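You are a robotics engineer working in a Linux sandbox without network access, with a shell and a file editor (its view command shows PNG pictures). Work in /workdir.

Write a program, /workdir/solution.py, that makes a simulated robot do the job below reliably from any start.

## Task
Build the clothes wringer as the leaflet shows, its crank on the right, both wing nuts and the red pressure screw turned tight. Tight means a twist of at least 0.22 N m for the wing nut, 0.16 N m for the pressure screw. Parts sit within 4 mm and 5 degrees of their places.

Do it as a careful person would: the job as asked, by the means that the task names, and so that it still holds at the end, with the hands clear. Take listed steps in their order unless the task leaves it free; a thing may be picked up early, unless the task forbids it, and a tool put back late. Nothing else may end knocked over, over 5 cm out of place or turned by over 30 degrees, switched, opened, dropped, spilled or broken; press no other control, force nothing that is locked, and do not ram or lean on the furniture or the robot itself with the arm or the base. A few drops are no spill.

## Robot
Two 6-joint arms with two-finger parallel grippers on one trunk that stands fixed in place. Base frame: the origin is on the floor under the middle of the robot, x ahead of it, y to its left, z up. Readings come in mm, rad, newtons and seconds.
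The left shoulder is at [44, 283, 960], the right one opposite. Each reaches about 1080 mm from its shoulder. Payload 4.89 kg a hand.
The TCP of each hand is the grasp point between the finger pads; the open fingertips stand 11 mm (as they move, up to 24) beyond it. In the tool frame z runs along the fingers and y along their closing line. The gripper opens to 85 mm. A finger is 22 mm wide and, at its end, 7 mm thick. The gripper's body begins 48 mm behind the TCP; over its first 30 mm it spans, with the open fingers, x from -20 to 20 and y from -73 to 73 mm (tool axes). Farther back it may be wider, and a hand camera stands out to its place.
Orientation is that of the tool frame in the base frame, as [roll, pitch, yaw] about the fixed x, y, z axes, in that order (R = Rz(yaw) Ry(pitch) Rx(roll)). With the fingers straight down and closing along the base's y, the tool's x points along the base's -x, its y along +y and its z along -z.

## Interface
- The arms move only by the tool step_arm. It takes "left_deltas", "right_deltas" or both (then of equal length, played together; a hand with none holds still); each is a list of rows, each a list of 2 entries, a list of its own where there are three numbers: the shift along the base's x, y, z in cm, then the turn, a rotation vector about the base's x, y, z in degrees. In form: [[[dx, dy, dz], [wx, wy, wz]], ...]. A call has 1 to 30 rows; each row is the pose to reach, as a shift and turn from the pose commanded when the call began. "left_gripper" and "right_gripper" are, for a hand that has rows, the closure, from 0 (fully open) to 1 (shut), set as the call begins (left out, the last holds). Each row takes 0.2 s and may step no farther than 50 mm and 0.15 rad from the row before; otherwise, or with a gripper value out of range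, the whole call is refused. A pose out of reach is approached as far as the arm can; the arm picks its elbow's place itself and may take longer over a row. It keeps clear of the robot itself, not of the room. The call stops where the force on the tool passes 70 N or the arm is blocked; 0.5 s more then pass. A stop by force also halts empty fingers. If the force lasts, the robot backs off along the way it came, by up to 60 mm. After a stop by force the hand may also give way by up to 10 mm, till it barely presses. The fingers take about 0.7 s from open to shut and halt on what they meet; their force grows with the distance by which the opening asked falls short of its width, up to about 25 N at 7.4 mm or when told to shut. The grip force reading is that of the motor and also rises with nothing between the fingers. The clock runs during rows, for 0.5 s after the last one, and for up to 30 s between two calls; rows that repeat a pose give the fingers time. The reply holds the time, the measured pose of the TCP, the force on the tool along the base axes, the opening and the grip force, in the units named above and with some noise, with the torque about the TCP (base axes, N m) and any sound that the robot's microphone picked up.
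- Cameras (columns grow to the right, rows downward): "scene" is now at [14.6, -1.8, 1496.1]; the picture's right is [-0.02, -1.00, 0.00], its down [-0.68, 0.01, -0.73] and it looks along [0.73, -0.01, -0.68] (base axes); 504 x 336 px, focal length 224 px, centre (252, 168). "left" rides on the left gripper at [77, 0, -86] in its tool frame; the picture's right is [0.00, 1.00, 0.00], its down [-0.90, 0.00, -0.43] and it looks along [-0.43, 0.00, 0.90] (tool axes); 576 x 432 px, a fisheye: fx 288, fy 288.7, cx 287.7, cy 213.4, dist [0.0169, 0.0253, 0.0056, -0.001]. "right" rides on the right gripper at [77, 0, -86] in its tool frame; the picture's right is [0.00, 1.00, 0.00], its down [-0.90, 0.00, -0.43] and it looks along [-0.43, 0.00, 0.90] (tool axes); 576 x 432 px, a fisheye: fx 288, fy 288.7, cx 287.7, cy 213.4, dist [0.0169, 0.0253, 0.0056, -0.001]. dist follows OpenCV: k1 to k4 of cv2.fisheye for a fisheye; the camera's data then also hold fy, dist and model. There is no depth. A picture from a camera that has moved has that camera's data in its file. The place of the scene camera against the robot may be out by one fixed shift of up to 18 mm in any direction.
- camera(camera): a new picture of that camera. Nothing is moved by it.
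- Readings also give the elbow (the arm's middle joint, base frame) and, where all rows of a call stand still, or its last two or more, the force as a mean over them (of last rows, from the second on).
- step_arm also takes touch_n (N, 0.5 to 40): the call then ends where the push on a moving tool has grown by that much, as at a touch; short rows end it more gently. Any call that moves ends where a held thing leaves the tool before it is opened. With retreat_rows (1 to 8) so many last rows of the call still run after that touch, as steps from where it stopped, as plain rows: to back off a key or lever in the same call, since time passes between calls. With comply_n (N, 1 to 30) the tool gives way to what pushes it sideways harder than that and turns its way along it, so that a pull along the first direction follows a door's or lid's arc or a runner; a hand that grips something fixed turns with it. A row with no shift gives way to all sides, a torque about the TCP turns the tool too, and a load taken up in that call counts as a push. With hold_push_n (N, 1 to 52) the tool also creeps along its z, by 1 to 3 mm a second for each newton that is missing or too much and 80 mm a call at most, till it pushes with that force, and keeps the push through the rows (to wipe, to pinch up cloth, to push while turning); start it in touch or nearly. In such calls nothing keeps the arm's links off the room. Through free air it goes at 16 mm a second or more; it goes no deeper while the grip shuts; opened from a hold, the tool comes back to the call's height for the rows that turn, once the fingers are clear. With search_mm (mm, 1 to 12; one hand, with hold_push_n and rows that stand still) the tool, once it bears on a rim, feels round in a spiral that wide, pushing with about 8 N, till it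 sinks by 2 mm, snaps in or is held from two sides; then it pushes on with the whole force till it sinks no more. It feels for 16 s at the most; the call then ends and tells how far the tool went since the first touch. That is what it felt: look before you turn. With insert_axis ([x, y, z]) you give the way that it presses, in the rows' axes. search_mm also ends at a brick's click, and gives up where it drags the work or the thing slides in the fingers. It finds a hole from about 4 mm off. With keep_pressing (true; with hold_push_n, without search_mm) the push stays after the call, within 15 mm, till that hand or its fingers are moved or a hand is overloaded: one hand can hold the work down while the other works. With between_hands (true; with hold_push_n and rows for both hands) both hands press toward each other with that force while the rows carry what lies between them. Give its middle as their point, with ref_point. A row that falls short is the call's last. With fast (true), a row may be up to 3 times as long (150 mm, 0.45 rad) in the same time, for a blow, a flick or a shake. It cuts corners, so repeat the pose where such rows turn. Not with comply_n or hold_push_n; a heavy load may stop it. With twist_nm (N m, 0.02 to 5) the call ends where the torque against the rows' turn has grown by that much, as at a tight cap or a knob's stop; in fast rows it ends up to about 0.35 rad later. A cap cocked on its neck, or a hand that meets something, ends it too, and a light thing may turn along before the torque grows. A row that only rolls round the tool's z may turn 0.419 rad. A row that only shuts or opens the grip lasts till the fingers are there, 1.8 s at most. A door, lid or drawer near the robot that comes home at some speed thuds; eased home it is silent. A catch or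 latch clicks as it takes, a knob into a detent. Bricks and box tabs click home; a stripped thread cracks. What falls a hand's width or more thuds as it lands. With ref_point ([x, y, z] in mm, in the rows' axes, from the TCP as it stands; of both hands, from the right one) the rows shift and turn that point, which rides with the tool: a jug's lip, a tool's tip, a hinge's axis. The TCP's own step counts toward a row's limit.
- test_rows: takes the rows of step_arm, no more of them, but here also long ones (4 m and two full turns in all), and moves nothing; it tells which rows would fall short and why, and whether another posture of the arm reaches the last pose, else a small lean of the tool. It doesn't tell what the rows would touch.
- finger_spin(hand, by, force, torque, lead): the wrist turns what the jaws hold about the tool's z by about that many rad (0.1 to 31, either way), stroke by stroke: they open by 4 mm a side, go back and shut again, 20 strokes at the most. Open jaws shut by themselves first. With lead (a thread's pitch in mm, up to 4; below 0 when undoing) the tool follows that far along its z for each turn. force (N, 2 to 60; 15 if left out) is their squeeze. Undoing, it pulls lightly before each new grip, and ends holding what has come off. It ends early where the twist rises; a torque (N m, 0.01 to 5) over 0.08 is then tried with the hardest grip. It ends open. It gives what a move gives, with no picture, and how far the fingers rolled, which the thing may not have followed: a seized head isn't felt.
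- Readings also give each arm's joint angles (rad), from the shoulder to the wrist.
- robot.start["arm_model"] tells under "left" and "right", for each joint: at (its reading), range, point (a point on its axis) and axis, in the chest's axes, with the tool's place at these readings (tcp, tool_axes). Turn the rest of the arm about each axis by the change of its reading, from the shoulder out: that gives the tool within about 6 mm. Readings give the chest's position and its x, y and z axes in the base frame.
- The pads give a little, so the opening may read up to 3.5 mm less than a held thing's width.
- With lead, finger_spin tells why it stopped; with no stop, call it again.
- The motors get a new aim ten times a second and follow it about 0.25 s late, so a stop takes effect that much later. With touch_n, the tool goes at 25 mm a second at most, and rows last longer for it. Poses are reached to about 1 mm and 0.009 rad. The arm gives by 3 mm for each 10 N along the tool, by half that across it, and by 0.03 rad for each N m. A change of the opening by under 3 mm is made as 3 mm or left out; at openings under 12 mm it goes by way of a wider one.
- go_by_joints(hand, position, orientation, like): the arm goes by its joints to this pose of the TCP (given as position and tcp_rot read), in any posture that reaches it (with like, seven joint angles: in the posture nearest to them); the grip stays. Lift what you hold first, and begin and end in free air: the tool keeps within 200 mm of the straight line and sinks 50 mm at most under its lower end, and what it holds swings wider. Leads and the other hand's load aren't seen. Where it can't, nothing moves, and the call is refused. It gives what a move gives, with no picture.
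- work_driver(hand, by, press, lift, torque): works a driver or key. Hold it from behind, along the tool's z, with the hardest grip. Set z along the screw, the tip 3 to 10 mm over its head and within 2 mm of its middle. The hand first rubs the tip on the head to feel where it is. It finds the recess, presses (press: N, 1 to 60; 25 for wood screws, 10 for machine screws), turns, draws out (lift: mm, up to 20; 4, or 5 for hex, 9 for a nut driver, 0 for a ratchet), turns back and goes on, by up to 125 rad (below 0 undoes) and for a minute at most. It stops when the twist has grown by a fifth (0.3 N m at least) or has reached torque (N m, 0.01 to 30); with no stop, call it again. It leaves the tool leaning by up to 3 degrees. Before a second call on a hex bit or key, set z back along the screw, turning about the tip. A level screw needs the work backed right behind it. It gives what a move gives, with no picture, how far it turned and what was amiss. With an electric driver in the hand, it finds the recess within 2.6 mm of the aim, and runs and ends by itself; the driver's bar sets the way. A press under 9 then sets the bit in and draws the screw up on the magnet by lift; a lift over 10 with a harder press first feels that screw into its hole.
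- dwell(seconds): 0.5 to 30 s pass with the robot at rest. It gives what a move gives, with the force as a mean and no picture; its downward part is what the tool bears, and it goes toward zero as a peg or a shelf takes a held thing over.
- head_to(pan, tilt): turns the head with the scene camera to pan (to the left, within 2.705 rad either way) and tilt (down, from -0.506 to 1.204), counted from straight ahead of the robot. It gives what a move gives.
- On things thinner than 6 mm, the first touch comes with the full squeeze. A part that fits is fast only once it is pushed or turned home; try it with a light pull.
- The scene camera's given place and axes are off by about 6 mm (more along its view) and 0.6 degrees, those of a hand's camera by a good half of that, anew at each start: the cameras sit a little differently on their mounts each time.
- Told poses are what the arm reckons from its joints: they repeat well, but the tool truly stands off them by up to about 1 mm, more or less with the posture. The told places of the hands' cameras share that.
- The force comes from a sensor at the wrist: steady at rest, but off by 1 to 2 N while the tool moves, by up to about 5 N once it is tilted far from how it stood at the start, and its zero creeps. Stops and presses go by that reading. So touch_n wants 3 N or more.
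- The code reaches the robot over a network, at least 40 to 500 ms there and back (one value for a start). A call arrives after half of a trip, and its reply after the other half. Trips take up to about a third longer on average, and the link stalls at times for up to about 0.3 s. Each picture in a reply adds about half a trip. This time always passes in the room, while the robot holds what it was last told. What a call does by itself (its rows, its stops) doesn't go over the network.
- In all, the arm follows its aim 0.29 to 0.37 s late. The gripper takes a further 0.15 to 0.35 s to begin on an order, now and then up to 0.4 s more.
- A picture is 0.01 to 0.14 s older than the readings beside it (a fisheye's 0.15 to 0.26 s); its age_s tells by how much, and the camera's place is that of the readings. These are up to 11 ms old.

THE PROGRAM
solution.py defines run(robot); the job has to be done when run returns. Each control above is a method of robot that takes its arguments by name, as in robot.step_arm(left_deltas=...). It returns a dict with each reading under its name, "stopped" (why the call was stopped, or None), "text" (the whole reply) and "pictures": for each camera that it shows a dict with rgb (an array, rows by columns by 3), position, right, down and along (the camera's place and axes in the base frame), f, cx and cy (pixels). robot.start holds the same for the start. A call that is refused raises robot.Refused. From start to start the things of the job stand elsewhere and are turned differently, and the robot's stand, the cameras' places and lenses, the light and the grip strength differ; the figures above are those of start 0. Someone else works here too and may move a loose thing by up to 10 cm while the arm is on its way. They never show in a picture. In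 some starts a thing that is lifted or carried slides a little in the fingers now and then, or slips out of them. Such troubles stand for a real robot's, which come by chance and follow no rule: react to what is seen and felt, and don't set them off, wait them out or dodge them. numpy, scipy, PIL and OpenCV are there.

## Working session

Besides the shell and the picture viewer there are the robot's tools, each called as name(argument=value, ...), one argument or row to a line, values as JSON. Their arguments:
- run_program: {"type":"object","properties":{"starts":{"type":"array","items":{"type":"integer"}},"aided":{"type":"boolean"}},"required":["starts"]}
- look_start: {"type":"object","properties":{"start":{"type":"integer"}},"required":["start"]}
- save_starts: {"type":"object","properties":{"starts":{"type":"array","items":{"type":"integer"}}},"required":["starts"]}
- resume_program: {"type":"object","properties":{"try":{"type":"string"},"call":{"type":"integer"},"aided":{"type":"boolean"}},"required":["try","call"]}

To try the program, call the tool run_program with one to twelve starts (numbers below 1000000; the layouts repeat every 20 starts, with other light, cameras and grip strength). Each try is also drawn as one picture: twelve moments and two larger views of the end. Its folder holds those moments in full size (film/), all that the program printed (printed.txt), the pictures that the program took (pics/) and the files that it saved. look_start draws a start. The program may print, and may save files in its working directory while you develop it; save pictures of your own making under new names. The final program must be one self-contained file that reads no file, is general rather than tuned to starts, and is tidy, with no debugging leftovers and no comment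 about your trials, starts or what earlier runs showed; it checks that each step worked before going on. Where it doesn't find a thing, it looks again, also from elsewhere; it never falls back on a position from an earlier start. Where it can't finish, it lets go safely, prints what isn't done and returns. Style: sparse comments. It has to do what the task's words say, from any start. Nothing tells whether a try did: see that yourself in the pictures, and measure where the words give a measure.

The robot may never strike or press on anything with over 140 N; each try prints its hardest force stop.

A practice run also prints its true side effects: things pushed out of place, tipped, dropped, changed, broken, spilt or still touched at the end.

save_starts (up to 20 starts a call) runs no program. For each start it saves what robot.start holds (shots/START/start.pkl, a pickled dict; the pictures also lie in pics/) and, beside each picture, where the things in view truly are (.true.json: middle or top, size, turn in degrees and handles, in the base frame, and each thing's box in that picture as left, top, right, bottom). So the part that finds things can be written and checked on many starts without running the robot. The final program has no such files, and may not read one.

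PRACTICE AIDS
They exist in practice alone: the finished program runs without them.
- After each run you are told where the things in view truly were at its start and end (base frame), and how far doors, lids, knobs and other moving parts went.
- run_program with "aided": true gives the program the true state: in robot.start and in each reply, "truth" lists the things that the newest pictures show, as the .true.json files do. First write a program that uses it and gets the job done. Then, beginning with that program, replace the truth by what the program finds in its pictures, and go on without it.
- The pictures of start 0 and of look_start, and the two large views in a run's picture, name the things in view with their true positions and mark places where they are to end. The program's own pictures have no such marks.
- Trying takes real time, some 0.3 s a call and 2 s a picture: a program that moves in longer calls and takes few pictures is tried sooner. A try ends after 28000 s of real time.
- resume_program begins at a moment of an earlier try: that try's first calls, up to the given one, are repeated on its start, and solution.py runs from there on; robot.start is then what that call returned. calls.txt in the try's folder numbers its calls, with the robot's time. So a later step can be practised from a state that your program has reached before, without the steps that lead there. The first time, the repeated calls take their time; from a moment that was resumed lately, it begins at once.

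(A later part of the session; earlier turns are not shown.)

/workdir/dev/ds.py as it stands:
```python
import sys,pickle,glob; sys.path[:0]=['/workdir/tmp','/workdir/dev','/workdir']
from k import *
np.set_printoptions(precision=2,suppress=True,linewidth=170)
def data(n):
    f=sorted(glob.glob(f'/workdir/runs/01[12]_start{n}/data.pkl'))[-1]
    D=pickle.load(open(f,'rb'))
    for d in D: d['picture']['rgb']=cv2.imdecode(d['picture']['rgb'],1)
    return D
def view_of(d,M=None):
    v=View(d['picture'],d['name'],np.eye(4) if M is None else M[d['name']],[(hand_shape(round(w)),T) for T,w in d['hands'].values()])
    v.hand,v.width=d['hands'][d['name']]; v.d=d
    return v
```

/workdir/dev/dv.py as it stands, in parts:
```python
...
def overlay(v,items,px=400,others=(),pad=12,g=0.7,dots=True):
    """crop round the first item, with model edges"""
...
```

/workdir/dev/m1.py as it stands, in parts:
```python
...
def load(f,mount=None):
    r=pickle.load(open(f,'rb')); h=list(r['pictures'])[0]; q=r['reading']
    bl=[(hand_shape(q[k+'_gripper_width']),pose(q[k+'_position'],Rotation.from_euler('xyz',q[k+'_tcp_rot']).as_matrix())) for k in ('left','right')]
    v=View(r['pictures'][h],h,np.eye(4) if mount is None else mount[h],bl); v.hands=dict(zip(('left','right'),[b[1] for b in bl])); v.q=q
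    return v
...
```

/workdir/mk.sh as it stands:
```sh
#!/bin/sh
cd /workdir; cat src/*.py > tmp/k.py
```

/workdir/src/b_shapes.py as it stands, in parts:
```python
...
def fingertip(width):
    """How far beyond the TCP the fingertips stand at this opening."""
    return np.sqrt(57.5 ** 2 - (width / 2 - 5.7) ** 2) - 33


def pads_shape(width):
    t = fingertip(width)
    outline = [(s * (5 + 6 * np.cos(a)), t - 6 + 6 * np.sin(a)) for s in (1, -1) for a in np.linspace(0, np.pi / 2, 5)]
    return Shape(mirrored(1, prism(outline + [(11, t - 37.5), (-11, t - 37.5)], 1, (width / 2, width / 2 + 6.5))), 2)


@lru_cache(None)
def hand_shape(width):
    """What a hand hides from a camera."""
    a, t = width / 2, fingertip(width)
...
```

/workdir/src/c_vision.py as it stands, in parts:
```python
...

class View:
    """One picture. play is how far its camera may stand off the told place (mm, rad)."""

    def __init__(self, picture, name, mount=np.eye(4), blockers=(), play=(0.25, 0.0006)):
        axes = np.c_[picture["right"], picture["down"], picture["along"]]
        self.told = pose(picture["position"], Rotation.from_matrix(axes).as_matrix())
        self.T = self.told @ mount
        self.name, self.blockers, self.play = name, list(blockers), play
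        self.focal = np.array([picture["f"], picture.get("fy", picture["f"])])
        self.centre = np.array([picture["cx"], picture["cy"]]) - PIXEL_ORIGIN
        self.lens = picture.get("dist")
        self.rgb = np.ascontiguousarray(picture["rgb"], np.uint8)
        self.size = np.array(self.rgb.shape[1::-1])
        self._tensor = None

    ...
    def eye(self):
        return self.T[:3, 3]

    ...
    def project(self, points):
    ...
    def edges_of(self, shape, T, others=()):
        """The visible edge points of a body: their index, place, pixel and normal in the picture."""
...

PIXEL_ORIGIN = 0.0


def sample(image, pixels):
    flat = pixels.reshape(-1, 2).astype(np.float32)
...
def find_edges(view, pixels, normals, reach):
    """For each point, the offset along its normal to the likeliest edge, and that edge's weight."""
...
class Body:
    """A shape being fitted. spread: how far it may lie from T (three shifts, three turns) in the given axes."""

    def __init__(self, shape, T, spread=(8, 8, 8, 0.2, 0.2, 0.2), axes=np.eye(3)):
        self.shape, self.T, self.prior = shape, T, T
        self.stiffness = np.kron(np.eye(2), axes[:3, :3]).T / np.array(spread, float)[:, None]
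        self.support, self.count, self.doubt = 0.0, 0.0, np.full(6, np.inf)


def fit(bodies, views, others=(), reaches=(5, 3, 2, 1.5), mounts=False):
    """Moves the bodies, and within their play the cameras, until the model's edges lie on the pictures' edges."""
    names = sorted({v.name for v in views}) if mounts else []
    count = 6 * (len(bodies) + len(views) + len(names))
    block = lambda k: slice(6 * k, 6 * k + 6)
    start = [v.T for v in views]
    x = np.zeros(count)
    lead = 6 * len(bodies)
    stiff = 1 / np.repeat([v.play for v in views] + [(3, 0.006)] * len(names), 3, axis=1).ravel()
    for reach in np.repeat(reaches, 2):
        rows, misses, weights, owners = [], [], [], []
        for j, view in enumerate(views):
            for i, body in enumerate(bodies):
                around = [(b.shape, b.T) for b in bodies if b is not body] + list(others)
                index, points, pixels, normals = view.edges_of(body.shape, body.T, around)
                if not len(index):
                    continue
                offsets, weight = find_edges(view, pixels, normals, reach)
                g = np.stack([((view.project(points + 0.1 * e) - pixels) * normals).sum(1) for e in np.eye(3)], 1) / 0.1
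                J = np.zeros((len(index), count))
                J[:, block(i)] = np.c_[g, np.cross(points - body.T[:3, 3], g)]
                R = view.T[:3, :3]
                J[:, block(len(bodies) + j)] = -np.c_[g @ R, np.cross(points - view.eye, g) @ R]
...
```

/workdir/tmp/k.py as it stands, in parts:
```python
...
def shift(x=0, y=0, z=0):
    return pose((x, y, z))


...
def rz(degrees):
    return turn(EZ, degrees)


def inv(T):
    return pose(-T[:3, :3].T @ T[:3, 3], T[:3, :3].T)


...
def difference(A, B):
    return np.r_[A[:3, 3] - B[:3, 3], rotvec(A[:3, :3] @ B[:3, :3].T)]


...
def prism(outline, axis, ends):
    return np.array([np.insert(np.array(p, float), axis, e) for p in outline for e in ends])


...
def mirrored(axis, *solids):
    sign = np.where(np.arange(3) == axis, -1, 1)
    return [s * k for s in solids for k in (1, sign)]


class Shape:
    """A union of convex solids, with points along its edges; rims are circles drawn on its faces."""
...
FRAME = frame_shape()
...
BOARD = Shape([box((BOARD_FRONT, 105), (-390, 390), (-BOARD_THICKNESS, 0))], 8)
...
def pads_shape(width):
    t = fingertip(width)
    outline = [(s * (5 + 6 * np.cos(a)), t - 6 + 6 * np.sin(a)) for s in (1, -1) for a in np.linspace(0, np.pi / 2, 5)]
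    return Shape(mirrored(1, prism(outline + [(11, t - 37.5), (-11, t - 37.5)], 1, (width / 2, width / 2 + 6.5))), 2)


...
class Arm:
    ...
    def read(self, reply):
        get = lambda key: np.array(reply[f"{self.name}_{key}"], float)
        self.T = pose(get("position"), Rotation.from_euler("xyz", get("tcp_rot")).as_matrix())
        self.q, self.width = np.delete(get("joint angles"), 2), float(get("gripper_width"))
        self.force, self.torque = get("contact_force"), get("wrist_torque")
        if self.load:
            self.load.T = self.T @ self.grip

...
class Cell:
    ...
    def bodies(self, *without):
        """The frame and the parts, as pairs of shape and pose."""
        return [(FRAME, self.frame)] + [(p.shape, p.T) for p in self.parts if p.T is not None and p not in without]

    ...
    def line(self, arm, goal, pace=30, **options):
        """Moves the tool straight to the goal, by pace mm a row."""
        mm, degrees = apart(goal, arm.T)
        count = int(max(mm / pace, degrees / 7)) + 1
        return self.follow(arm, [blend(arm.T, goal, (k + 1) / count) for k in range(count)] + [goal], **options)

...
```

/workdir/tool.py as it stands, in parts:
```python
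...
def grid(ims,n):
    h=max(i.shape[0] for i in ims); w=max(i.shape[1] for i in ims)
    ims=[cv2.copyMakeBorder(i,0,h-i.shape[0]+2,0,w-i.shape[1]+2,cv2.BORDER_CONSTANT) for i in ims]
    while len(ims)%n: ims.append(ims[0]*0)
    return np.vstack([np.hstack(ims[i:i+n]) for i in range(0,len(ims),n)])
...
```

View /workdir/tmp/a.png

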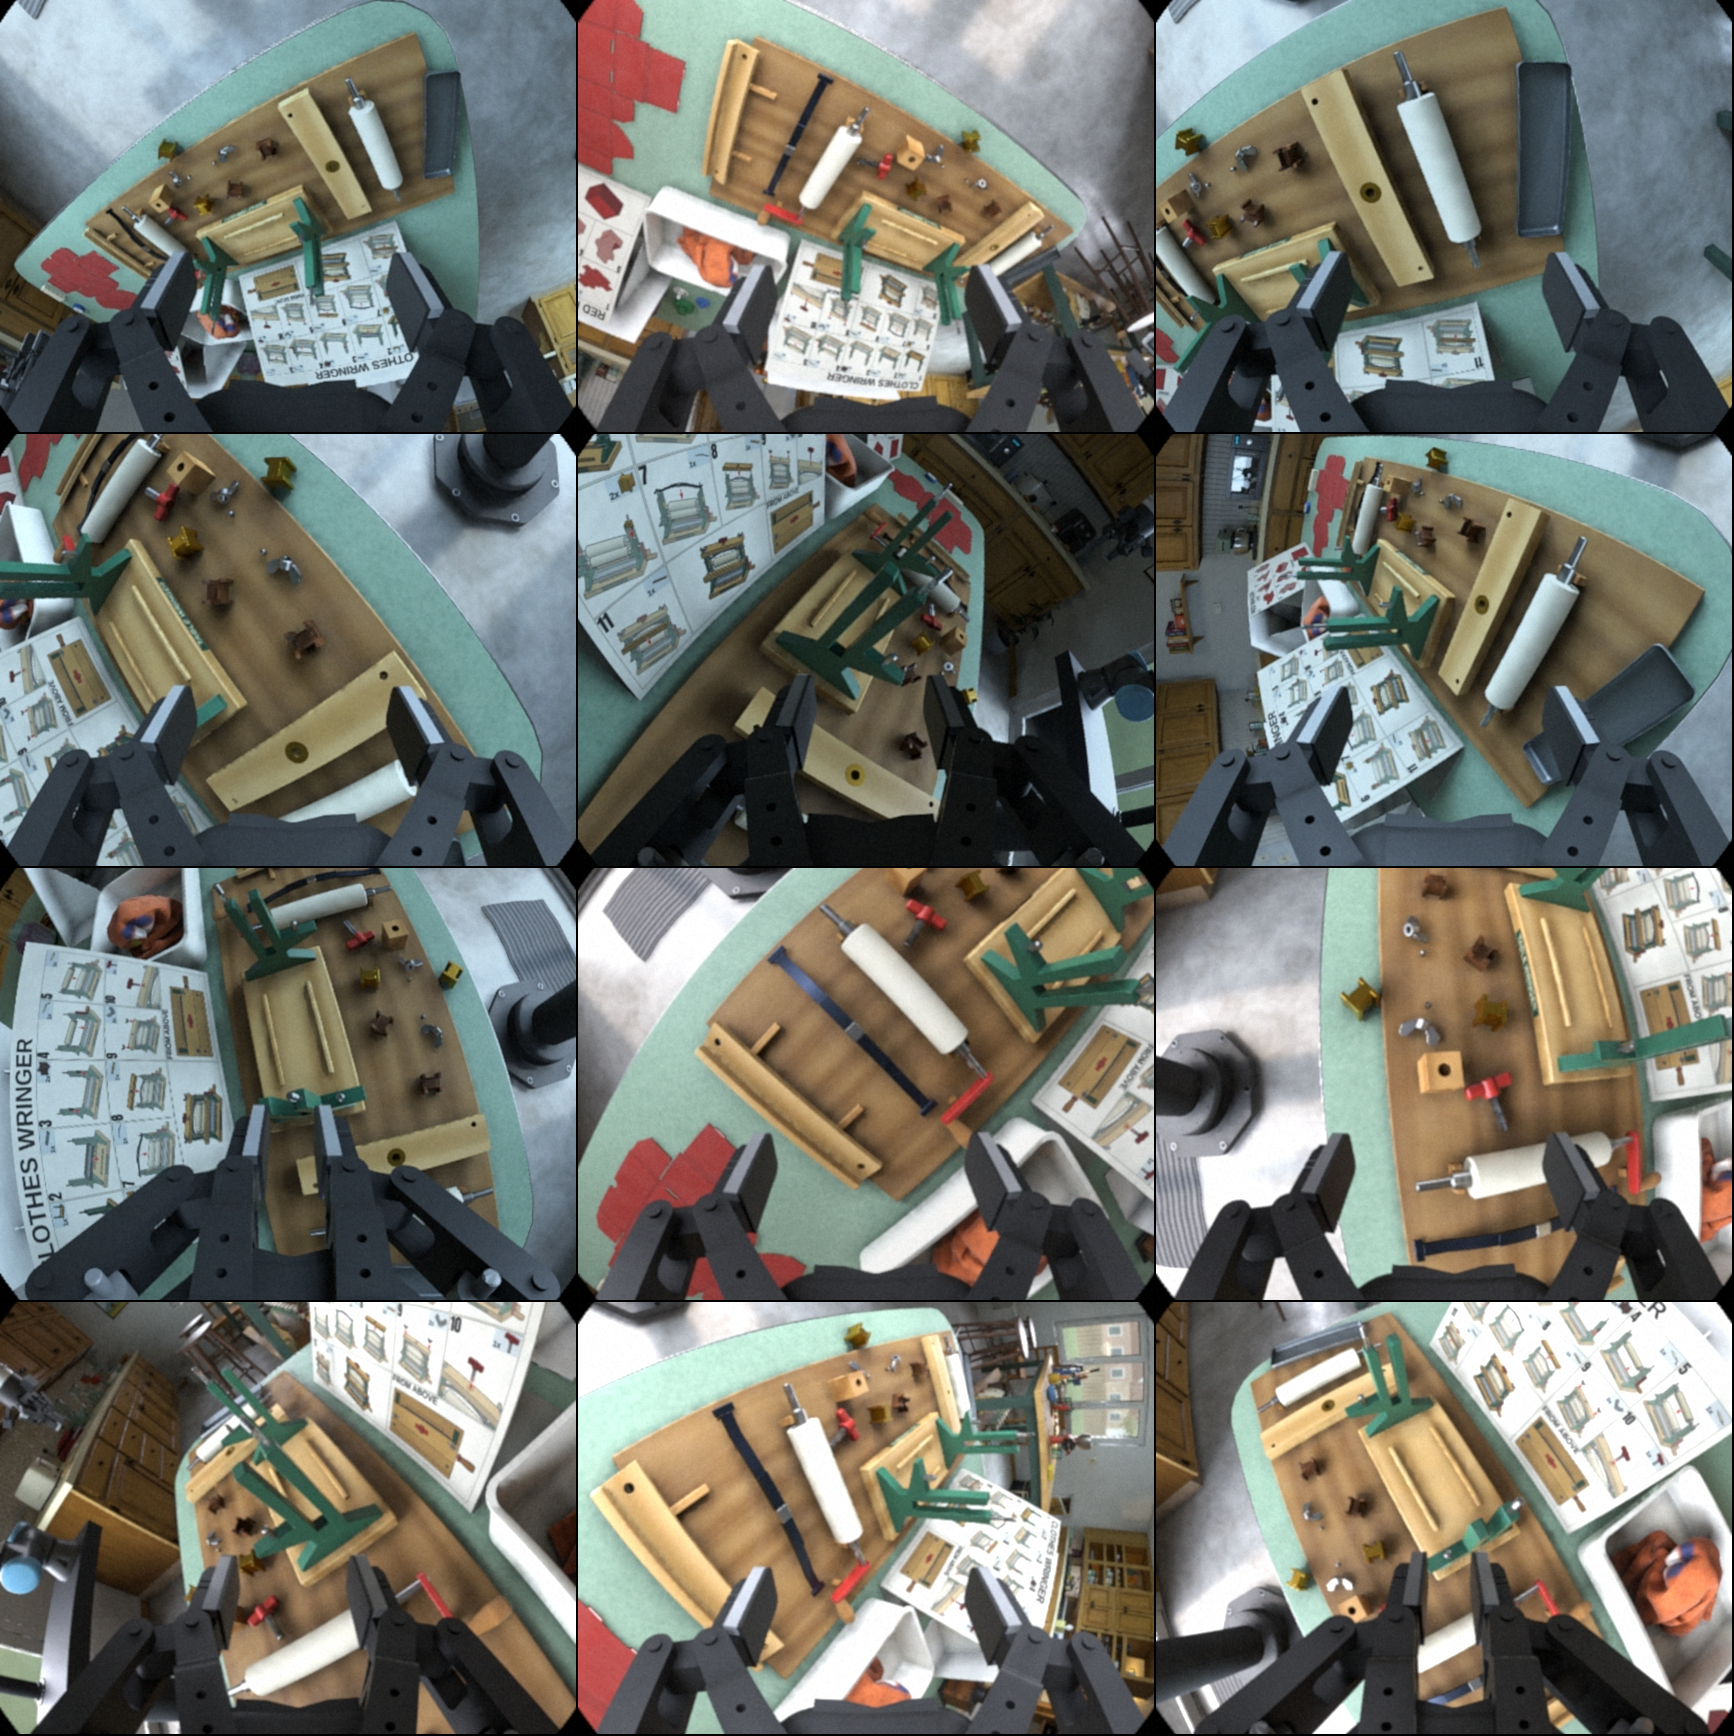

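```bash
cd /workdir && python3 - <<'E'
s=open('src/c_vision.py').read()
s=s.replace(' - PIXEL_ORIGIN','').replace('PIXEL_ORIGIN = 0.0\n\n\n','')
s=s.replace('''    def __init__(self, shape, T, spread=(8, 8, 8, 0.2, 0.2, 0.2), axes=np.eye(3)):
        self.shape, self.T, self.prior = shape, T, T''','''    def __init__(self, shape, T, spread=(8, 8, 8, 0.2, 0.2, 0.2), axes=np.eye(3), views=None):
        self.shape, self.T, self.prior, self.views = shape, T, T, views''')
s=s.replace('''            for i, body in enumerate(bodies):
                around = [(b.shape, b.T) for b in bodies if b is not body] + list(others)
''','''            shown = [b for b in bodies if b.views is None or view in b.views]
            for body in shown:
                i = bodies.index(body)
                around = [(b.shape, b.T) for b in shown if b is not body] + list(others)
''')
open('src/c_vision.py','w').write(s)
E
./mk.sh; cat >> dev/ds.py <<'E'
def truth_of(D,name):
    out=[]
    for d in D:
        for t in d['truth']:
            if t['name']==name and t not in out: out.append(t)
    return out
def frame_truth(D):
    t=truth_of(D,'wringer frame')[0]; return shift(*t['centre'][:2],749)@rz(t['yaw']+90)
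def mm(T): return difference(T,np.eye(4))*[1,1,1,57.3,57.3,57.3]
class Acc:
    """mean displacement of each model edge"""
    def __init__(s,shape): s.s=shape; n=len(shape.points); s.H=np.zeros((n,3,3)); s.b=np.zeros((n,3))
    def add(s,v,T,others=(),reach=2):
        i,P,uv,nn=v.edges_of(s.s,T,others)
        if not len(i): return
        o,w=find_edges(v,uv,nn,reach); g=np.stack([((v.project(P+0.1*e)-uv)*nn).sum(1) for e in T[:3,:3].T],1)/0.1
        w=w/(1+(o/1.0)**2)
        np.add.at(s.H,i,w[:,None,None]*g[:,:,None]*g[:,None]); np.add.at(s.b,i,(w*o)[:,None]*g)
    def report(s,least=50,sel=lambda p:True):
        sh=s.s; key=np.round(np.c_[sh.left,sh.right,(sh.left*sh.points).sum(1),(sh.right*sh.points).sum(1)],1)
        _,lab=np.unique(key,axis=0,return_inverse=True); lab=lab.ravel()
        for k in range(lab.max()+1):
            m=lab==k; H=s.H[m].sum(0)
            if np.trace(H)>least and sel(sh.points[m].mean(0)):
                d=np.linalg.solve(H+np.eye(3)*np.trace(H)*0.02,s.b[m].sum(0)); print(sh.points[m].mean(0).round(1),'t',sh.tangents[m][0].round(1),'d',d,int(np.trace(H)))
E
cat > tmp/c1.py <<'E'
import sys,time; sys.path[:0]=['/workdir/dev']
from ds import *
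out={}
for n in map(int,sys.argv[2:]):
    D=data(n); F=frame_truth(D)
    if n==1: D=D[:15]
    vs=[view_of(d) for d in D]; t=time.time()
    b=Body(FRAME,F,(3,3,2,0.002,0.002,0.02))
    M=fit([b],vs,reaches=(8,5,3,2,1.5),mounts=True)
    print(n,mm(inv(F)@b.T),round(b.support,2),mm(M['left']),mm(M['right']),round(time.time()-t))
    out[n]=(M,b.T,[v.T for v in vs])
pickle.dump(out,open(f'tmp/c1_{sys.argv[1]}.pkl','wb'))
E
export OMP_NUM_THREADS=1 OPENBLAS_NUM_THREADS=1; python3 tmp/c1.py a $(seq 0 9) > tmp/oa & python3 tmp/c1.py b $(seq 10 19) > tmp/ob; wait; cat tmp/oa tmp/ob
```

```text
0 [ 0.94 -0.1   2.53  0.03  0.13 -0.15] 0.54 [ 1.8  -0.73  0.92  0.11  0.07  0.13] [-0.53 -3.35  2.94 -0.14  0.06  0.15] 5
1 [ 0.49 -0.55  1.13 -0.    0.25 -0.18] 0.54 [ 3.84  2.71 -2.13  0.2   0.39 -0.51] [ -0.25   1.72 -12.65  -0.07   0.33  -0.62] 3
2 [ 0.86 -0.19  0.45 -0.    0.14  0.11] 0.54 [ 0.23 -1.19 -6.56 -0.2   0.28  0.09] [-0.2   0.8   3.6  -0.23  0.13 -0.01] 5
3 [ 0.99 -0.84  1.85  0.01  0.13  0.08] 0.55 [ 1.63 -4.67  2.81 -0.46  0.1  -0.06] [ 0.29  1.61 -4.66 -0.37  0.3  -0.  ] 7
4 [1.64 0.55 1.68 0.04 0.19 0.3 ] 0.51 [-4.23  0.06 -2.88 -0.1   0.05 -0.32] [-3.02 -0.21 -2.65  0.    0.4  -0.2 ] 6
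5 [ 0.81 -0.27  2.06 -0.07  0.21 -0.31] 0.55 [-1.43  1.66  1.31  0.19  0.36 -0.46] [-1.97  4.35 -4.16  0.4   0.3  -0.11] 6
6 [ 1.13  0.77  3.03  0.13  0.2  -0.18] 0.53 [-0.23  3.59 -1.83 -0.31  0.15 -0.19] [-2.08 -1.78  1.96  0.18  0.23  0.08] 6
7 [ 1.98 -0.28  1.68  0.04  0.12  0.23] 0.52 [ 0.49 -2.02 -5.24 -0.37 -0.53 -0.21] [ 0.24 -1.86 -0.96 -0.08 -0.01 -0.6 ] 6
8 [0.75 0.18 1.16 0.02 0.23 0.18] 0.51 [-1.79 -2.76  1.18 -0.35 -0.13 -0.65] [-2.35 -2.14 -4.56 -0.17  0.03 -0.05] 6
9 [ 0.5  -0.08  1.92 -0.    0.15  0.04] 0.51 [ 0.28 -2.26 -3.02  0.03 -0.18 -0.18] [-1.94 -0.53 -1.94 -0.44  0.37 -0.16] 6
10 [ 1.78  0.05  2.25  0.02  0.09 -0.1 ] 0.54 [ 1.71 -1.59 -3.11 -0.18 -0.17 -0.24] [ 0.22 -0.47 -0.18  0.1  -0.17 -0.24] 7
11 [0.94 0.39 1.64 0.06 0.15 0.01] 0.51 [ 2.1  -4.25 -3.21  0.11  0.24 -0.25] [ 1.94  4.11  0.4  -0.33 -0.1   0.41] 7
12 [ 0.84  0.36  1.69  0.14  0.19 -0.05] 0.54 [ 3.23  2.7  -2.92 -0.12  0.42 -0.13] [ 1.83  0.61  0.96 -0.12 -0.26  0.12] 6
13 [ 1.34  0.36  2.13  0.11  0.13 -0.36] 0.48 [-0.12  3.03 -0.42 -0.01 -0.51 -0.17] [-2.66 -2.93 -0.52  0.07  0.06  0.13] 7
14 [-0.07 -0.25  1.89 -0.03  0.21 -0.16] 0.49 [ 0.65 -0.03  2.33  0.   -0.22  0.06] [-1.36  2.38  6.7  -0.47 -0.41  0.42] 6
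15 [1.31 1.31 2.64 0.1  0.07 0.11] 0.55 [ 3.28  1.59  1.79 -0.27 -0.08  0.06] [-0.38 -3.46  3.41 -0.66  0.24  0.05] 7
16 [ 1.14  0.61  1.64  0.05  0.23 -0.02] 0.56 [-3.57  0.68  1.99 -0.   -0.18 -0.04] [ 1.54 -2.93  3.07 -0.58  0.26 -0.02] 6
17 [ 1.29  1.47  2.48  0.05  0.12 -0.11] 0.52 [ 3.12  1.81 -5.57 -0.26  0.3  -0.08] [-1.82  1.55  1.03 -0.12 -0.21  0.36] 6
18 [1.11 0.71 2.57 0.03 0.11 0.03] 0.52 [ 5.16  0.29 -8.04 -0.22  0.17 -0.48] [ 1.65 -2.15 -0.34  0.04 -0.11  0.19] 6
19 [1.17 1.74 2.43 0.12 0.13 0.15] 0.53 [ 1.55 -1.98 -5.85  0.23  0.35 -0.57] [-0.42  0.56  2.29 -0.28  0.3  -0.13] 6
```

```bash
cd /workdir && cat > tmp/c2.py <<'E'
import sys,time; sys.path[:0]=['/workdir/dev']
from ds import *
C={**pickle.load(open('tmp/c1_a.pkl','rb')),**pickle.load(open('tmp/c1_b.pkl','rb'))}
A=Acc(FRAME); B=Acc(BOARD); res=[]
for n in range(20):
    D=data(n); M,F,Ts=C[n]; vs=[view_of(d) for d in D[:len(Ts)]]
    for v,T in zip(vs,Ts):
        v.T=T; A.add(v,F); B.add(v,F,[(FRAME,F)],3); res.append(mm(inv(v.told@M[v.name])@T))
print(np.std(res,0))
A.report(1500); print(); B.report()
E
export OMP_NUM_THREADS=1 OPENBLAS_NUM_THREADS=1; python3 tmp/c2.py
```

```text
[0.23 0.2  0.14 0.02 0.03 0.01]
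[   8. -118.  122.] t [ 0.  0. -1.] d [ 0.    0.25 -0.  ] 2984
[ -19.3 -118.   123.5] t [ 0.  0. -1.] d [-0.03  0.09  0.  ] 4347
[31.  0. 24.] t [ 0. -1.  0.] d [-0.71 -0.    0.31] 3501
[-37.   0.  24.] t [0. 1. 0.] d [-0.87  0.    0.88] 3747
[-66.   0.  20.] t [ 0. -1.  0.] d [-0.08 -0.    0.21] 13266
[  8. 118. 122.] t [ 0.  0. -1.] d [ 0.09 -0.2  -0.  ] 2308
[-19.3 118.  123.5] t [ 0.  0. -1.] d [-0.09 -0.09  0.  ] 3455
[ -37.6 -118.    37.8] t [0.8 0.  0.6] d [-0.05 -0.06  0.08] 2990
[-37.6 118.   37.8] t [0.8 0.  0.6] d [ 0.03 -0.01 -0.05] 2529
[-66.5   0.   88. ] t [ 0. -1.  0.] d [-0.   -0.   -0.43] 1530
[ -42.9 -118.    76. ] t [ 0.9  0.  -0.5] d [-0.04  0.15 -0.09] 2850
[-42.9 118.   76. ] t [ 0.9  0.  -0.5] d [-0.06 -0.16 -0.12] 2303
[-19.3 102.  123.5] t [ 0.  0. -1.] d [0.11 0.09 0.  ] 3379
[-37.6 102.   37.8] t [0.8 0.  0.6] d [ 0.25  0.16 -0.37] 2271
[-42.9 102.   94. ] t [-1.  0.  0.] d [ 0.    0.24 -0.42] 2257
[   0. -128.   20.] t [-1.  0.  0.] d [ 0.   -0.21 -0.78] 3107
[ 19.3 102.  114. ] t [ 0.  0. -1.] d [ 0.19  0.37 -0.  ] 2691
[  19.3 -118.   124. ] t [ 0.  0. -1.] d [0.15 0.17 0.  ] 2510
[31.  0. 20.] t [ 0. -1.  0.] d [0.41 0.   0.23] 3617
[-37.   0.  20.] t [ 0. -1.  0.] d [-0.2   0.    0.22] 9084
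[-56.   0.  20.] t [ 0. -1.  0.] d [ 0.36  0.   -0.33] 1897
[-66.   0.   0.] t [ 0. -1.  0.] d [0.3  0.   0.68] 11703
[  0. 102.  20.] t [-1.  0.  0.] d [0.   0.37 0.07] 2804
[   0. -118.   20.] t [-1.  0.  0.] d [-0.    0.09  0.12] 3729
[   0. -128.    0.] t [-1.  0.  0.] d [-0.    0.17  1.19] 2861
[   0. -102.   20.] t [-1.  0.  0.] d [ 0.   -0.32  0.06] 2577
[  0. 118.  20.] t [-1.  0.  0.] d [-0.   -0.12  0.28] 2151
[  0. 128.   0.] t [-1.  0.  0.] d [-0.   -0.15  0.67] 1689
[ -42.9 -118.    94. ] t [1. 0. 0.] d [-0.    0.14 -0.4 ] 2488
[-42.9 118.   94. ] t [1. 0. 0.] d [ 0.   -0.14 -0.45] 2298
[   8. -102.  122.] t [ 0.  0. -1.] d [-0.03 -0.54  0.  ] 1947
[ -19.3 -102.   123.5] t [ 0.  0. -1.] d [-0.  -0.1  0. ] 4123
[ -37.6 -102.    37.8] t [0.8 0.  0.6] d [ 0.2  -0.16 -0.31] 2646
[ -42.9 -102.    94. ] t [-1.  0.  0.] d [ 0.   -0.25 -0.39] 2257
[  0. 128.  20.] t [1. 0. 0.] d [-0.    0.09 -0.91] 2867
[  19.3 -102.   114. ] t [ 0.  0. -1.] d [ 0.2  -0.47 -0.  ] 2549
[ 19.3 118.  124. ] t [ 0.  0. -1.] d [ 0.31 -0.37 -0.  ] 1581
[ -8. 102. 122.] t [ 0.  0. -1.] d [0.03 0.07 0.  ] 2374
[  -8. -118.  122.] t [ 0.  0. -1.] d [-0.1  -0.02 -0.  ] 3834
[-31.   0.  24.] t [ 0. -1.  0.] d [-0.04 -0.   -0.21] 8452
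[37.  0. 24.] t [0. 1. 0.] d [-0.32  0.   -0.04] 4445
[66.  0. 20.] t [0. 1. 0.] d [-0.4 -0.  -0.5] 5528
[  -8. -102.  122.] t [ 0.  0. -1.] d [ 0.08 -0.14 -0.  ] 1997
[ -8. 118. 122.] t [ 0.  0. -1.] d [ 0.11 -0.02  0.  ] 2398

[-225.    0.    0.] t [ 0. -1.  0.] d [ 0.1  -0.   -1.23] 10689
[ -60. -390.    0.] t [-1.  0.  0.] d [-0.    0.1  -0.64] 1131
[-225.    0.   -9.] t [ 0. -1.  0.] d [ 0.18  0.   -0.31] 4825
[ -60. -390.   -9.] t [-1.  0.  0.] d [ 0.   -0.2  -0.12] 222
[-60. 390.  -9.] t [-1.  0.  0.] d [ 0.   -0.25 -0.58] 139
[105.   0.  -9.] t [ 0. -1.  0.] d [-0.75  0.   -0.01] 154
[-60. 390.   0.] t [1. 0. 0.] d [ 0.   -0.44 -0.39] 853
[105.  -0.   0.] t [0. 1. 0.] d [-0.66  0.   -1.17] 2745
```

```bash
cd /workdir && cat > tmp/c3.py <<'E'
import sys,time; sys.path[:0]=['/workdir/dev']
from ds import *; import dv,tool
C={**pickle.load(open('tmp/c1_a.pkl','rb')),**pickle.load(open('tmp/c1_b.pkl','rb'))}
res=[];ims=[]
for n in range(20):
    D=data(n); M,F,Ts=C[n]; line=[]
    for h in('left','right'):
        vs=[view_of(d,M) for d in D if d['name']==h]
        for v in vs: v.T=inv(v.hand)@v.T; v.blockers=[]; v.play=(0.001,1e-6)
        for w in (85,50,20):
            ws=[v for v in vs if abs(v.width-w)<2][:6]
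            b=Body(pads_shape(ws[0].width),np.eye(4),(3,3,3,1e-4,1e-4,1e-4)); fit([b],ws,reaches=(7,4,2,1.5))
            line.append(b.T[:3,3]); 
            if n in (1,13) and h=='right': ims.append(dv.overlay(ws[0],[(b.shape,b.T)],800))
    res.append(line); print(n,*line)
print(np.mean(res,0),np.std(res,0))
cv2.imwrite('tmp/a.png',tool.grid(ims,2))
E
export OMP_NUM_THREADS=1 OPENBLAS_NUM_THREADS=1; python3 tmp/c3.py
```

```text
0 [ 0.59  0.47 -0.45] [ 0.34 -0.23 -0.49] [ 0.71  0.11 -0.97] [ 0.28 -0.79  0.45] [-0.33 -0.13  0.14] [ 0.46 -0.13 -0.88]
1 [ 1.54 -0.04 -0.77] [ 0.37  0.54 -0.75] [ 0.78  0.42 -0.57] [ 0.63 -0.8  -0.87] [ 0.81 -0.3   0.28] [ 0.01 -0.63 -0.57]
2 [0.06 0.54 0.03] [-1.12  0.82  0.13] [ 2.99  0.64 -4.35] [0.51 0.24 0.22] [0.77 0.57 0.45] [-0.19  0.05  0.63]
3 [ 2.02 -0.13 -0.1 ] [ 0.81 -0.19  0.  ] [ 1.47  0.4  -1.14] [-0.5  -0.28 -0.46] [-0.79 -0.3  -0.96] [-0.88 -0.14 -0.65]
4 [ 1.35 -0.53 -0.66] [ 0.68 -0.62 -0.75] [ 1.77 -0.25 -1.4 ] [-0.15 -0.55  0.85] [ 0.6  -0.28  0.89] [ 0.27 -0.41 -0.34]
5 [ 1.62 -0.17 -1.28] [ 0.49 -0.88 -0.86] [ 0.2   0.05 -0.19] [ 1.05 -1.06 -1.01] [-0.01 -0.85 -0.22] [-0.81 -1.04 -0.64]
6 [ 1.13  0.89 -1.07] [ 0.68  0.85 -1.32] [ 1.68  0.8  -2.44] [-0.11  0.13 -0.5 ] [ 1.25 -0.12 -1.5 ] [ 0.82  0.06 -1.61]
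7 [ 1.87  1.74 -0.14] [ 0.76  1.17 -1.34] [-1.55  0.19  2.21] [0.83 0.6  0.54] [-0.47 -0.43  0.67] [ 1.44  0.4  -0.12]
8 [ 1.66  1.06 -0.21] [ 0.52  0.29 -1.25] [ 2.13  1.06 -1.83] [ 0.03 -1.35  0.57] [ 0.6  -0.17 -0.12] [ 0.19 -0.17 -0.82]
9 [ 1.32  1.33 -0.21] [ 0.36  0.73 -1.06] [ 1.55  1.49 -1.25] [ 0.1  -1.56  0.19] [-0.14 -1.11  0.02] [ 0.27 -0.74 -0.54]
10 [1.36 0.82 0.28] [ 0.62  0.91 -0.21] [ 1.28  1.3  -0.71] [ 0.6   0.42 -0.16] [ 0.67  0.72 -0.7 ] [ 0.27  0.7  -1.21]
11 [0.62 1.8  0.45] [-0.62  0.65 -0.49] [ 1.46  2.43 -1.28] [ 1.01 -0.76  0.12] [ 0.24 -0.59  0.06] [ 1.05 -0.39 -0.31]
12 [0.77 0.83 0.39] [-0.04 -0.41 -0.05] [ 0.54  0.58 -0.35] [ 1.85  0.96 -1.13] [ 0.16  0.22 -0.11] [ 1.94  0.2  -2.06]
13 [0.93 0.95 0.09] [ 0.37  0.06 -0.27] [ 0.83  0.7  -1.06] [ 1.61 -0.66 -0.57] [ 0.95  0.28 -0.86] [ 1.39  0.21 -1.88]
14 [-0.45  0.95  0.67] [-0.01  0.64 -0.15] [0.59 0.82 0.07] [ 1.92  0.37 -0.99] [ 0.84  0.9  -0.75] [ 2.66  0.94 -1.02]
15 [ 0.54  0.45 -0.37] [-0.09  0.07 -1.18] [ 0.36  0.83 -0.82] [ 0.14  0.5  -0.32] [ 0.88  0.34 -0.17] [ 0.81  0.46 -0.19]
16 [-0.01 -0.51 -0.71] [-0.4  -0.54 -0.46] [ 0.61  0.19 -0.83] [0.16 0.54 0.86] [0.35 0.51 0.12] [0.51 0.28 0.06]
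17 [ 0.06  0.9  -1.88] [ 0.19 -0.08 -2.69] [ 0.02  0.68 -2.19] [ 1.26  0.39 -0.1 ] [ 0.7  -0.55  0.6 ] [ 1.02 -0.67  0.06]
18 [ 0.47  0.54 -1.09] [ 0.32  0.23 -0.92] [ 0.43  1.15 -1.41] [ 0.24  0.83 -0.48] [ 0.55  0.51 -0.54] [ 0.52  0.46 -0.74]
19 [ 0.54  0.4  -1.56] [-0.09 -0.51 -2.44] [ 0.76 -0.08 -3.05] [0.41 0.85 0.04] [1.1  0.45 0.77] [ 1.34 -0.31  0.26]
[[ 0.9   0.61 -0.43]
 [ 0.21  0.18 -0.83]
 [ 0.93  0.68 -1.18]
 [ 0.59 -0.1  -0.14]
 [ 0.44 -0.02 -0.09]
 [ 0.65 -0.05 -0.63]] [[0.67 0.64 0.67]
 [0.48 0.58 0.73]
 [0.91 0.6  1.27]
 [0.66 0.76 0.6 ]
 [0.54 0.53 0.62]
 [0.84 0.5  0.68]]
```

View /workdir/tmp/a.png

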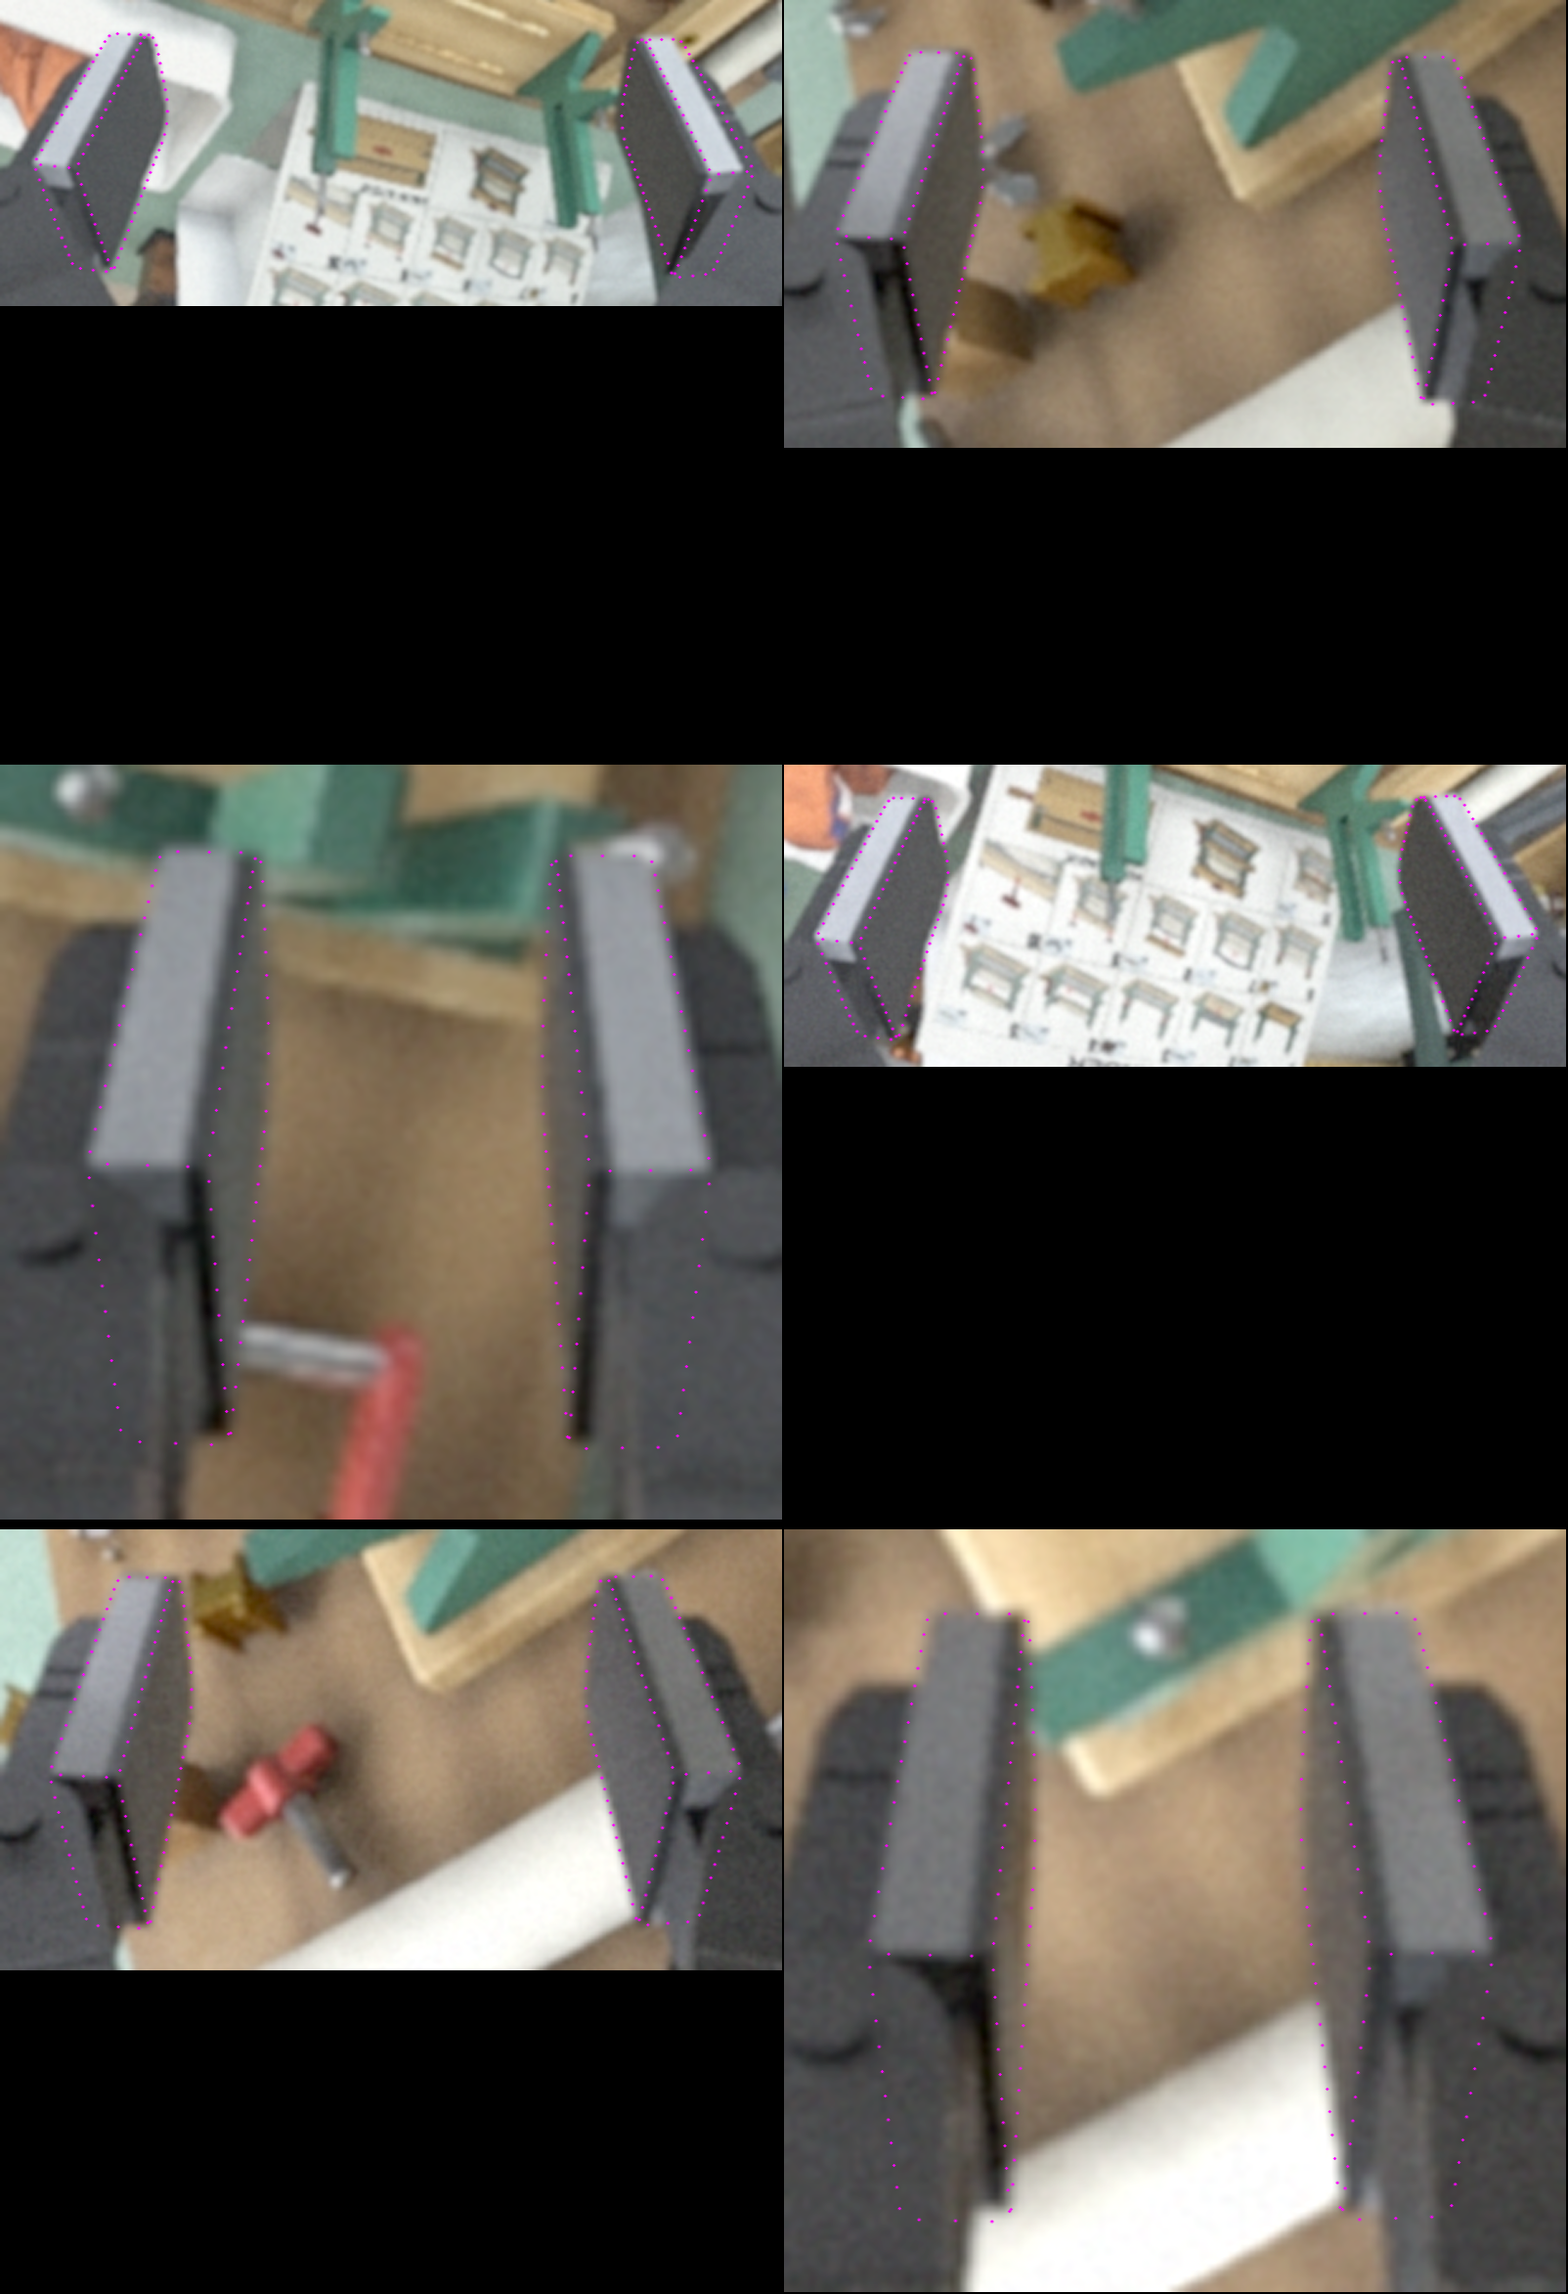

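```bash
cd /workdir && python3 - <<'E'
s=open('src/b_shapes.py').read()
old=s[s.index('def pads_shape'):s.index('@lru_cache(None)\ndef hand_shape')]
new='''def pads_shape(width):
    a, t = width / 2, fingertip(width)
    outline = [(s * (5 + 6 * np.cos(k)), t - 6 + 6 * np.sin(k)) for s in (1, -1) for k in np.linspace(0, np.pi / 2, 5)]
    outline += [(11, t - 37.5), (-11, t - 37.5)]
    rubber = prism(np.multiply(outline, (0.98, 1)), 1, (a, a + 1.4))
    return Shape(mirrored(1, rubber, prism(outline, 1, (a + 1.4, a + 6.5))), 2)


'''
s=s.replace(old,new); open('src/b_shapes.py','w').write(s)
s=open('src/c_vision.py').read()
s=s.replace("stiff = 1 / np.repeat([v.play for v in views] + [(3, 0.006)] * len(names), 3, axis=1).ravel()","stiff = 1 / np.r_[np.repeat([v.play for v in views], 3), MOUNT_PLAY * len(names)]")
s=s.replace("class View:","MOUNT_PLAY = (3, 3, 5, 0.006, 0.006, 0.006)\n\n\nclass View:").replace("fitting\n\n\nMOUNT","fitting\n\nMOUNT")
open('src/c_vision.py','w').write(s)
E
./mk.sh; cat > tmp/c4.py <<'E'
import sys,time; sys.path[:0]=['/workdir/dev']
from ds import *; import dv,tool
C={**pickle.load(open('tmp/c1_a.pkl','rb')),**pickle.load(open('tmp/c1_b.pkl','rb'))}
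play=eval(sys.argv[1]); res=[]; fr=[]
A={w:Acc(pads_shape(w)) for w in (85,50,20)}
for n in range(20):
    D=data(n)[:12]; F=frame_truth(D); vs=[view_of(d) for d in D]
    for v in vs: v.play=play
    b=Body(FRAME,F,(3,3,3,0.002,0.002,0.02)); bb=Body(BOARD,F,(3,3,3,0.002,0.002,0.02))
    M=fit([b,bb],vs,reaches=(8,5,3,2,1.5),mounts=True); line=[]; fr.append(np.r_[mm(inv(F)@b.T),mm(inv(b.T)@bb.T)])
    for h in('left','right'):
        vs=[view_of(d,M) for d in D if d['name']==h]
        for v in vs: v.T=inv(v.hand)@v.T; v.blockers=[]; v.play=(0.001,1e-6)
        bs=[Body(pads_shape(v.width),np.eye(4),(3,3,3,1e-4,1e-4,1e-4),views=[v]) for v in vs]; fit(bs,vs,reaches=(7,4,2,1.5))
        m=np.median([x.T[:3,3] for x in bs],0); line.append(m)
        for v in vs:
            w=min(A,key=lambda w:abs(w-v.width))
            if abs(w-v.width)<0.5: A[w].add(v,shift(*m))
    res.append(line)
print(play,np.mean(res,0),np.std(res,0)); print(np.mean(fr,0),np.std(fr,0))
if len(sys.argv)>2:
  for w in A: print(w); A[w].report(300,lambda p:p[1]>0)
E
export OMP_NUM_THREADS=1 OPENBLAS_NUM_THREADS=1; python3 tmp/c4.py "(0.25,0.0006)" > tmp/oa & python3 tmp/c4.py "(0.6,0.0015)" v > tmp/ob; wait; cat tmp/oa tmp/ob
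```

```text
(0.25, 0.0006) [[ 0.81  0.47 -1.06]
 [ 0.62  0.13 -0.78]] [[0.39 0.4  0.56]
 [0.41 0.37 0.48]]
[ 0.5   0.13  1.9   0.    0.21 -0.03  0.64 -0.19 -3.74 -0.   -0.06 -0.01] [0.46 0.64 0.59 0.05 0.04 0.19 0.37 0.24 0.34 0.04 0.09 0.05]
(0.6, 0.0015) [[ 1.03  0.4  -1.25]
 [ 0.78  0.28 -1.04]] [[0.41 0.38 0.67]
 [0.38 0.45 0.51]]
[ 0.73  0.04  1.78 -0.    0.18 -0.03  0.39 -0.26 -3.63  0.01 -0.1  -0.01] [0.41 0.64 0.57 0.05 0.04 0.18 0.36 0.52 0.28 0.04 0.09 0.06]
85
[-10.8  42.5 -10.6] t [0. 0. 1.] d [-0.02  0.04 -0.  ] 8815
[-10.6  42.5   6.3] t [-0.2  0.  -1. ] d [-0.03  0.01  0.  ] 477
[-9.7 42.5  8.5] t [-0.5  0.  -0.8] d [-0.03 -0.02  0.02] 463
[-8.1 42.5 10.1] t [0.8 0.  0.6] d [-0.01  0.01  0.02] 451
[-6.  42.5 11. ] t [-1.   0.  -0.2] d [-0.    0.04  0.01] 448
[ 0.  42.5 11.2] t [1. 0. 0.] d [-0.    0.07  0.  ] 2208
[ 6.  42.5 11. ] t [-1.   0.   0.2] d [0.01 0.03 0.04] 453
[ 8.1 42.5 10.1] t [ 0.8  0.  -0.6] d [0.04 0.   0.06] 433
[ 9.7 42.5  8.5] t [-0.5  0.   0.8] d [0.17 0.02 0.11] 341
[10.6 42.5  6.3] t [ 0.2  0.  -1. ] d [0.07 0.16 0.01] 327
[  0.   42.5 -26.3] t [1. 0. 0.] d [ 0.    0.03 -0.01] 6853
[  0.   49.  -26.3] t [-1.  0.  0.] d [-0.   -0.1  -0.02] 4035
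[ 9.7 43.9  8.5] t [-0.5  0.   0.8] d [0.17 0.01 0.11] 317
[ 9.9 43.9  8.5] t [-0.6  0.   0.8] d [0.12 0.05 0.08] 377
[ 9.9 49.   8.5] t [-0.6  0.   0.8] d [0.15 0.02 0.1 ] 327
[ 10.8  42.5 -10.6] t [0. 0. 1.] d [0.05 0.09 0.  ] 8267
[ 11.   43.9 -10.6] t [0. 0. 1.] d [-0.01 -0.    0.  ] 11293
[ 10.8  43.9 -10.6] t [0. 0. 1.] d [0.02 0.02 0.  ] 11047
[ 11.   49.  -10.6] t [0. 0. 1.] d [0.01 0.07 0.  ] 9829
[10.8 43.9  6.3] t [ 0.2  0.  -1. ] d [-0.02  0.01 -0.  ] 581
[10.6 43.9  6.3] t [ 0.2  0.  -1. ] d [0.01 0.04 0.  ] 571
[10.8 49.   6.3] t [ 0.2  0.  -1. ] d [0.04 0.06 0.01] 458
50
[-10.8  25.   -0.6] t [0. 0. 1.] d [ 0.   -0.05  0.  ] 1459
[ 0.  25.  21.2] t [1. 0. 0.] d [-0.    0.04  0.01] 461
[  0.   25.  -16.3] t [1. 0. 0.] d [0.   0.07 0.  ] 1493
[  0.   31.5 -16.3] t [-1.  0.  0.] d [-0.   -0.13  0.04] 360
[10.8 25.  -0.6] t [0. 0. 1.] d [0.05 0.1  0.  ] 1539
[11.  26.4 -0.6] t [0. 0. 1.] d [ 0.01 -0.08  0.  ] 1857
[10.8 26.4 -0.6] t [0. 0. 1.] d [ 0.03 -0.07  0.  ] 1889
[11.  31.5 -0.6] t [0. 0. 1.] d [ 0.01 -0.01  0.  ] 1669
20
[-10.8  10.    2.6] t [0. 0. 1.] d [0.04 0.1  0.  ] 1594
[ 0.  10.  24.3] t [1. 0. 0.] d [ 0.    0.11 -0.03] 400
[  0.   10.  -13.2] t [1. 0. 0.] d [ 0.    0.07 -0.02] 1523
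[10.8 10.   2.6] t [0. 0. 1.] d [0.07 0.04 0.  ] 1389
[11.  11.4  2.6] t [0. 0. 1.] d [0.01 0.07 0.  ] 2308
[ 11.    0.  -13.2] t [ 0. -1.  0.] d [-0.19 -0.   -0.04] 765
[10.8 11.4  2.6] t [0. 0. 1.] d [0.02 0.08 0.  ] 2251
[11.  16.5  2.6] t [0. 0. 1.] d [0.02 0.1  0.  ] 2088
[10.5  0.  20.6] t [ 0. -1.  0.] d [ 0.02 -0.    0.12] 586
```

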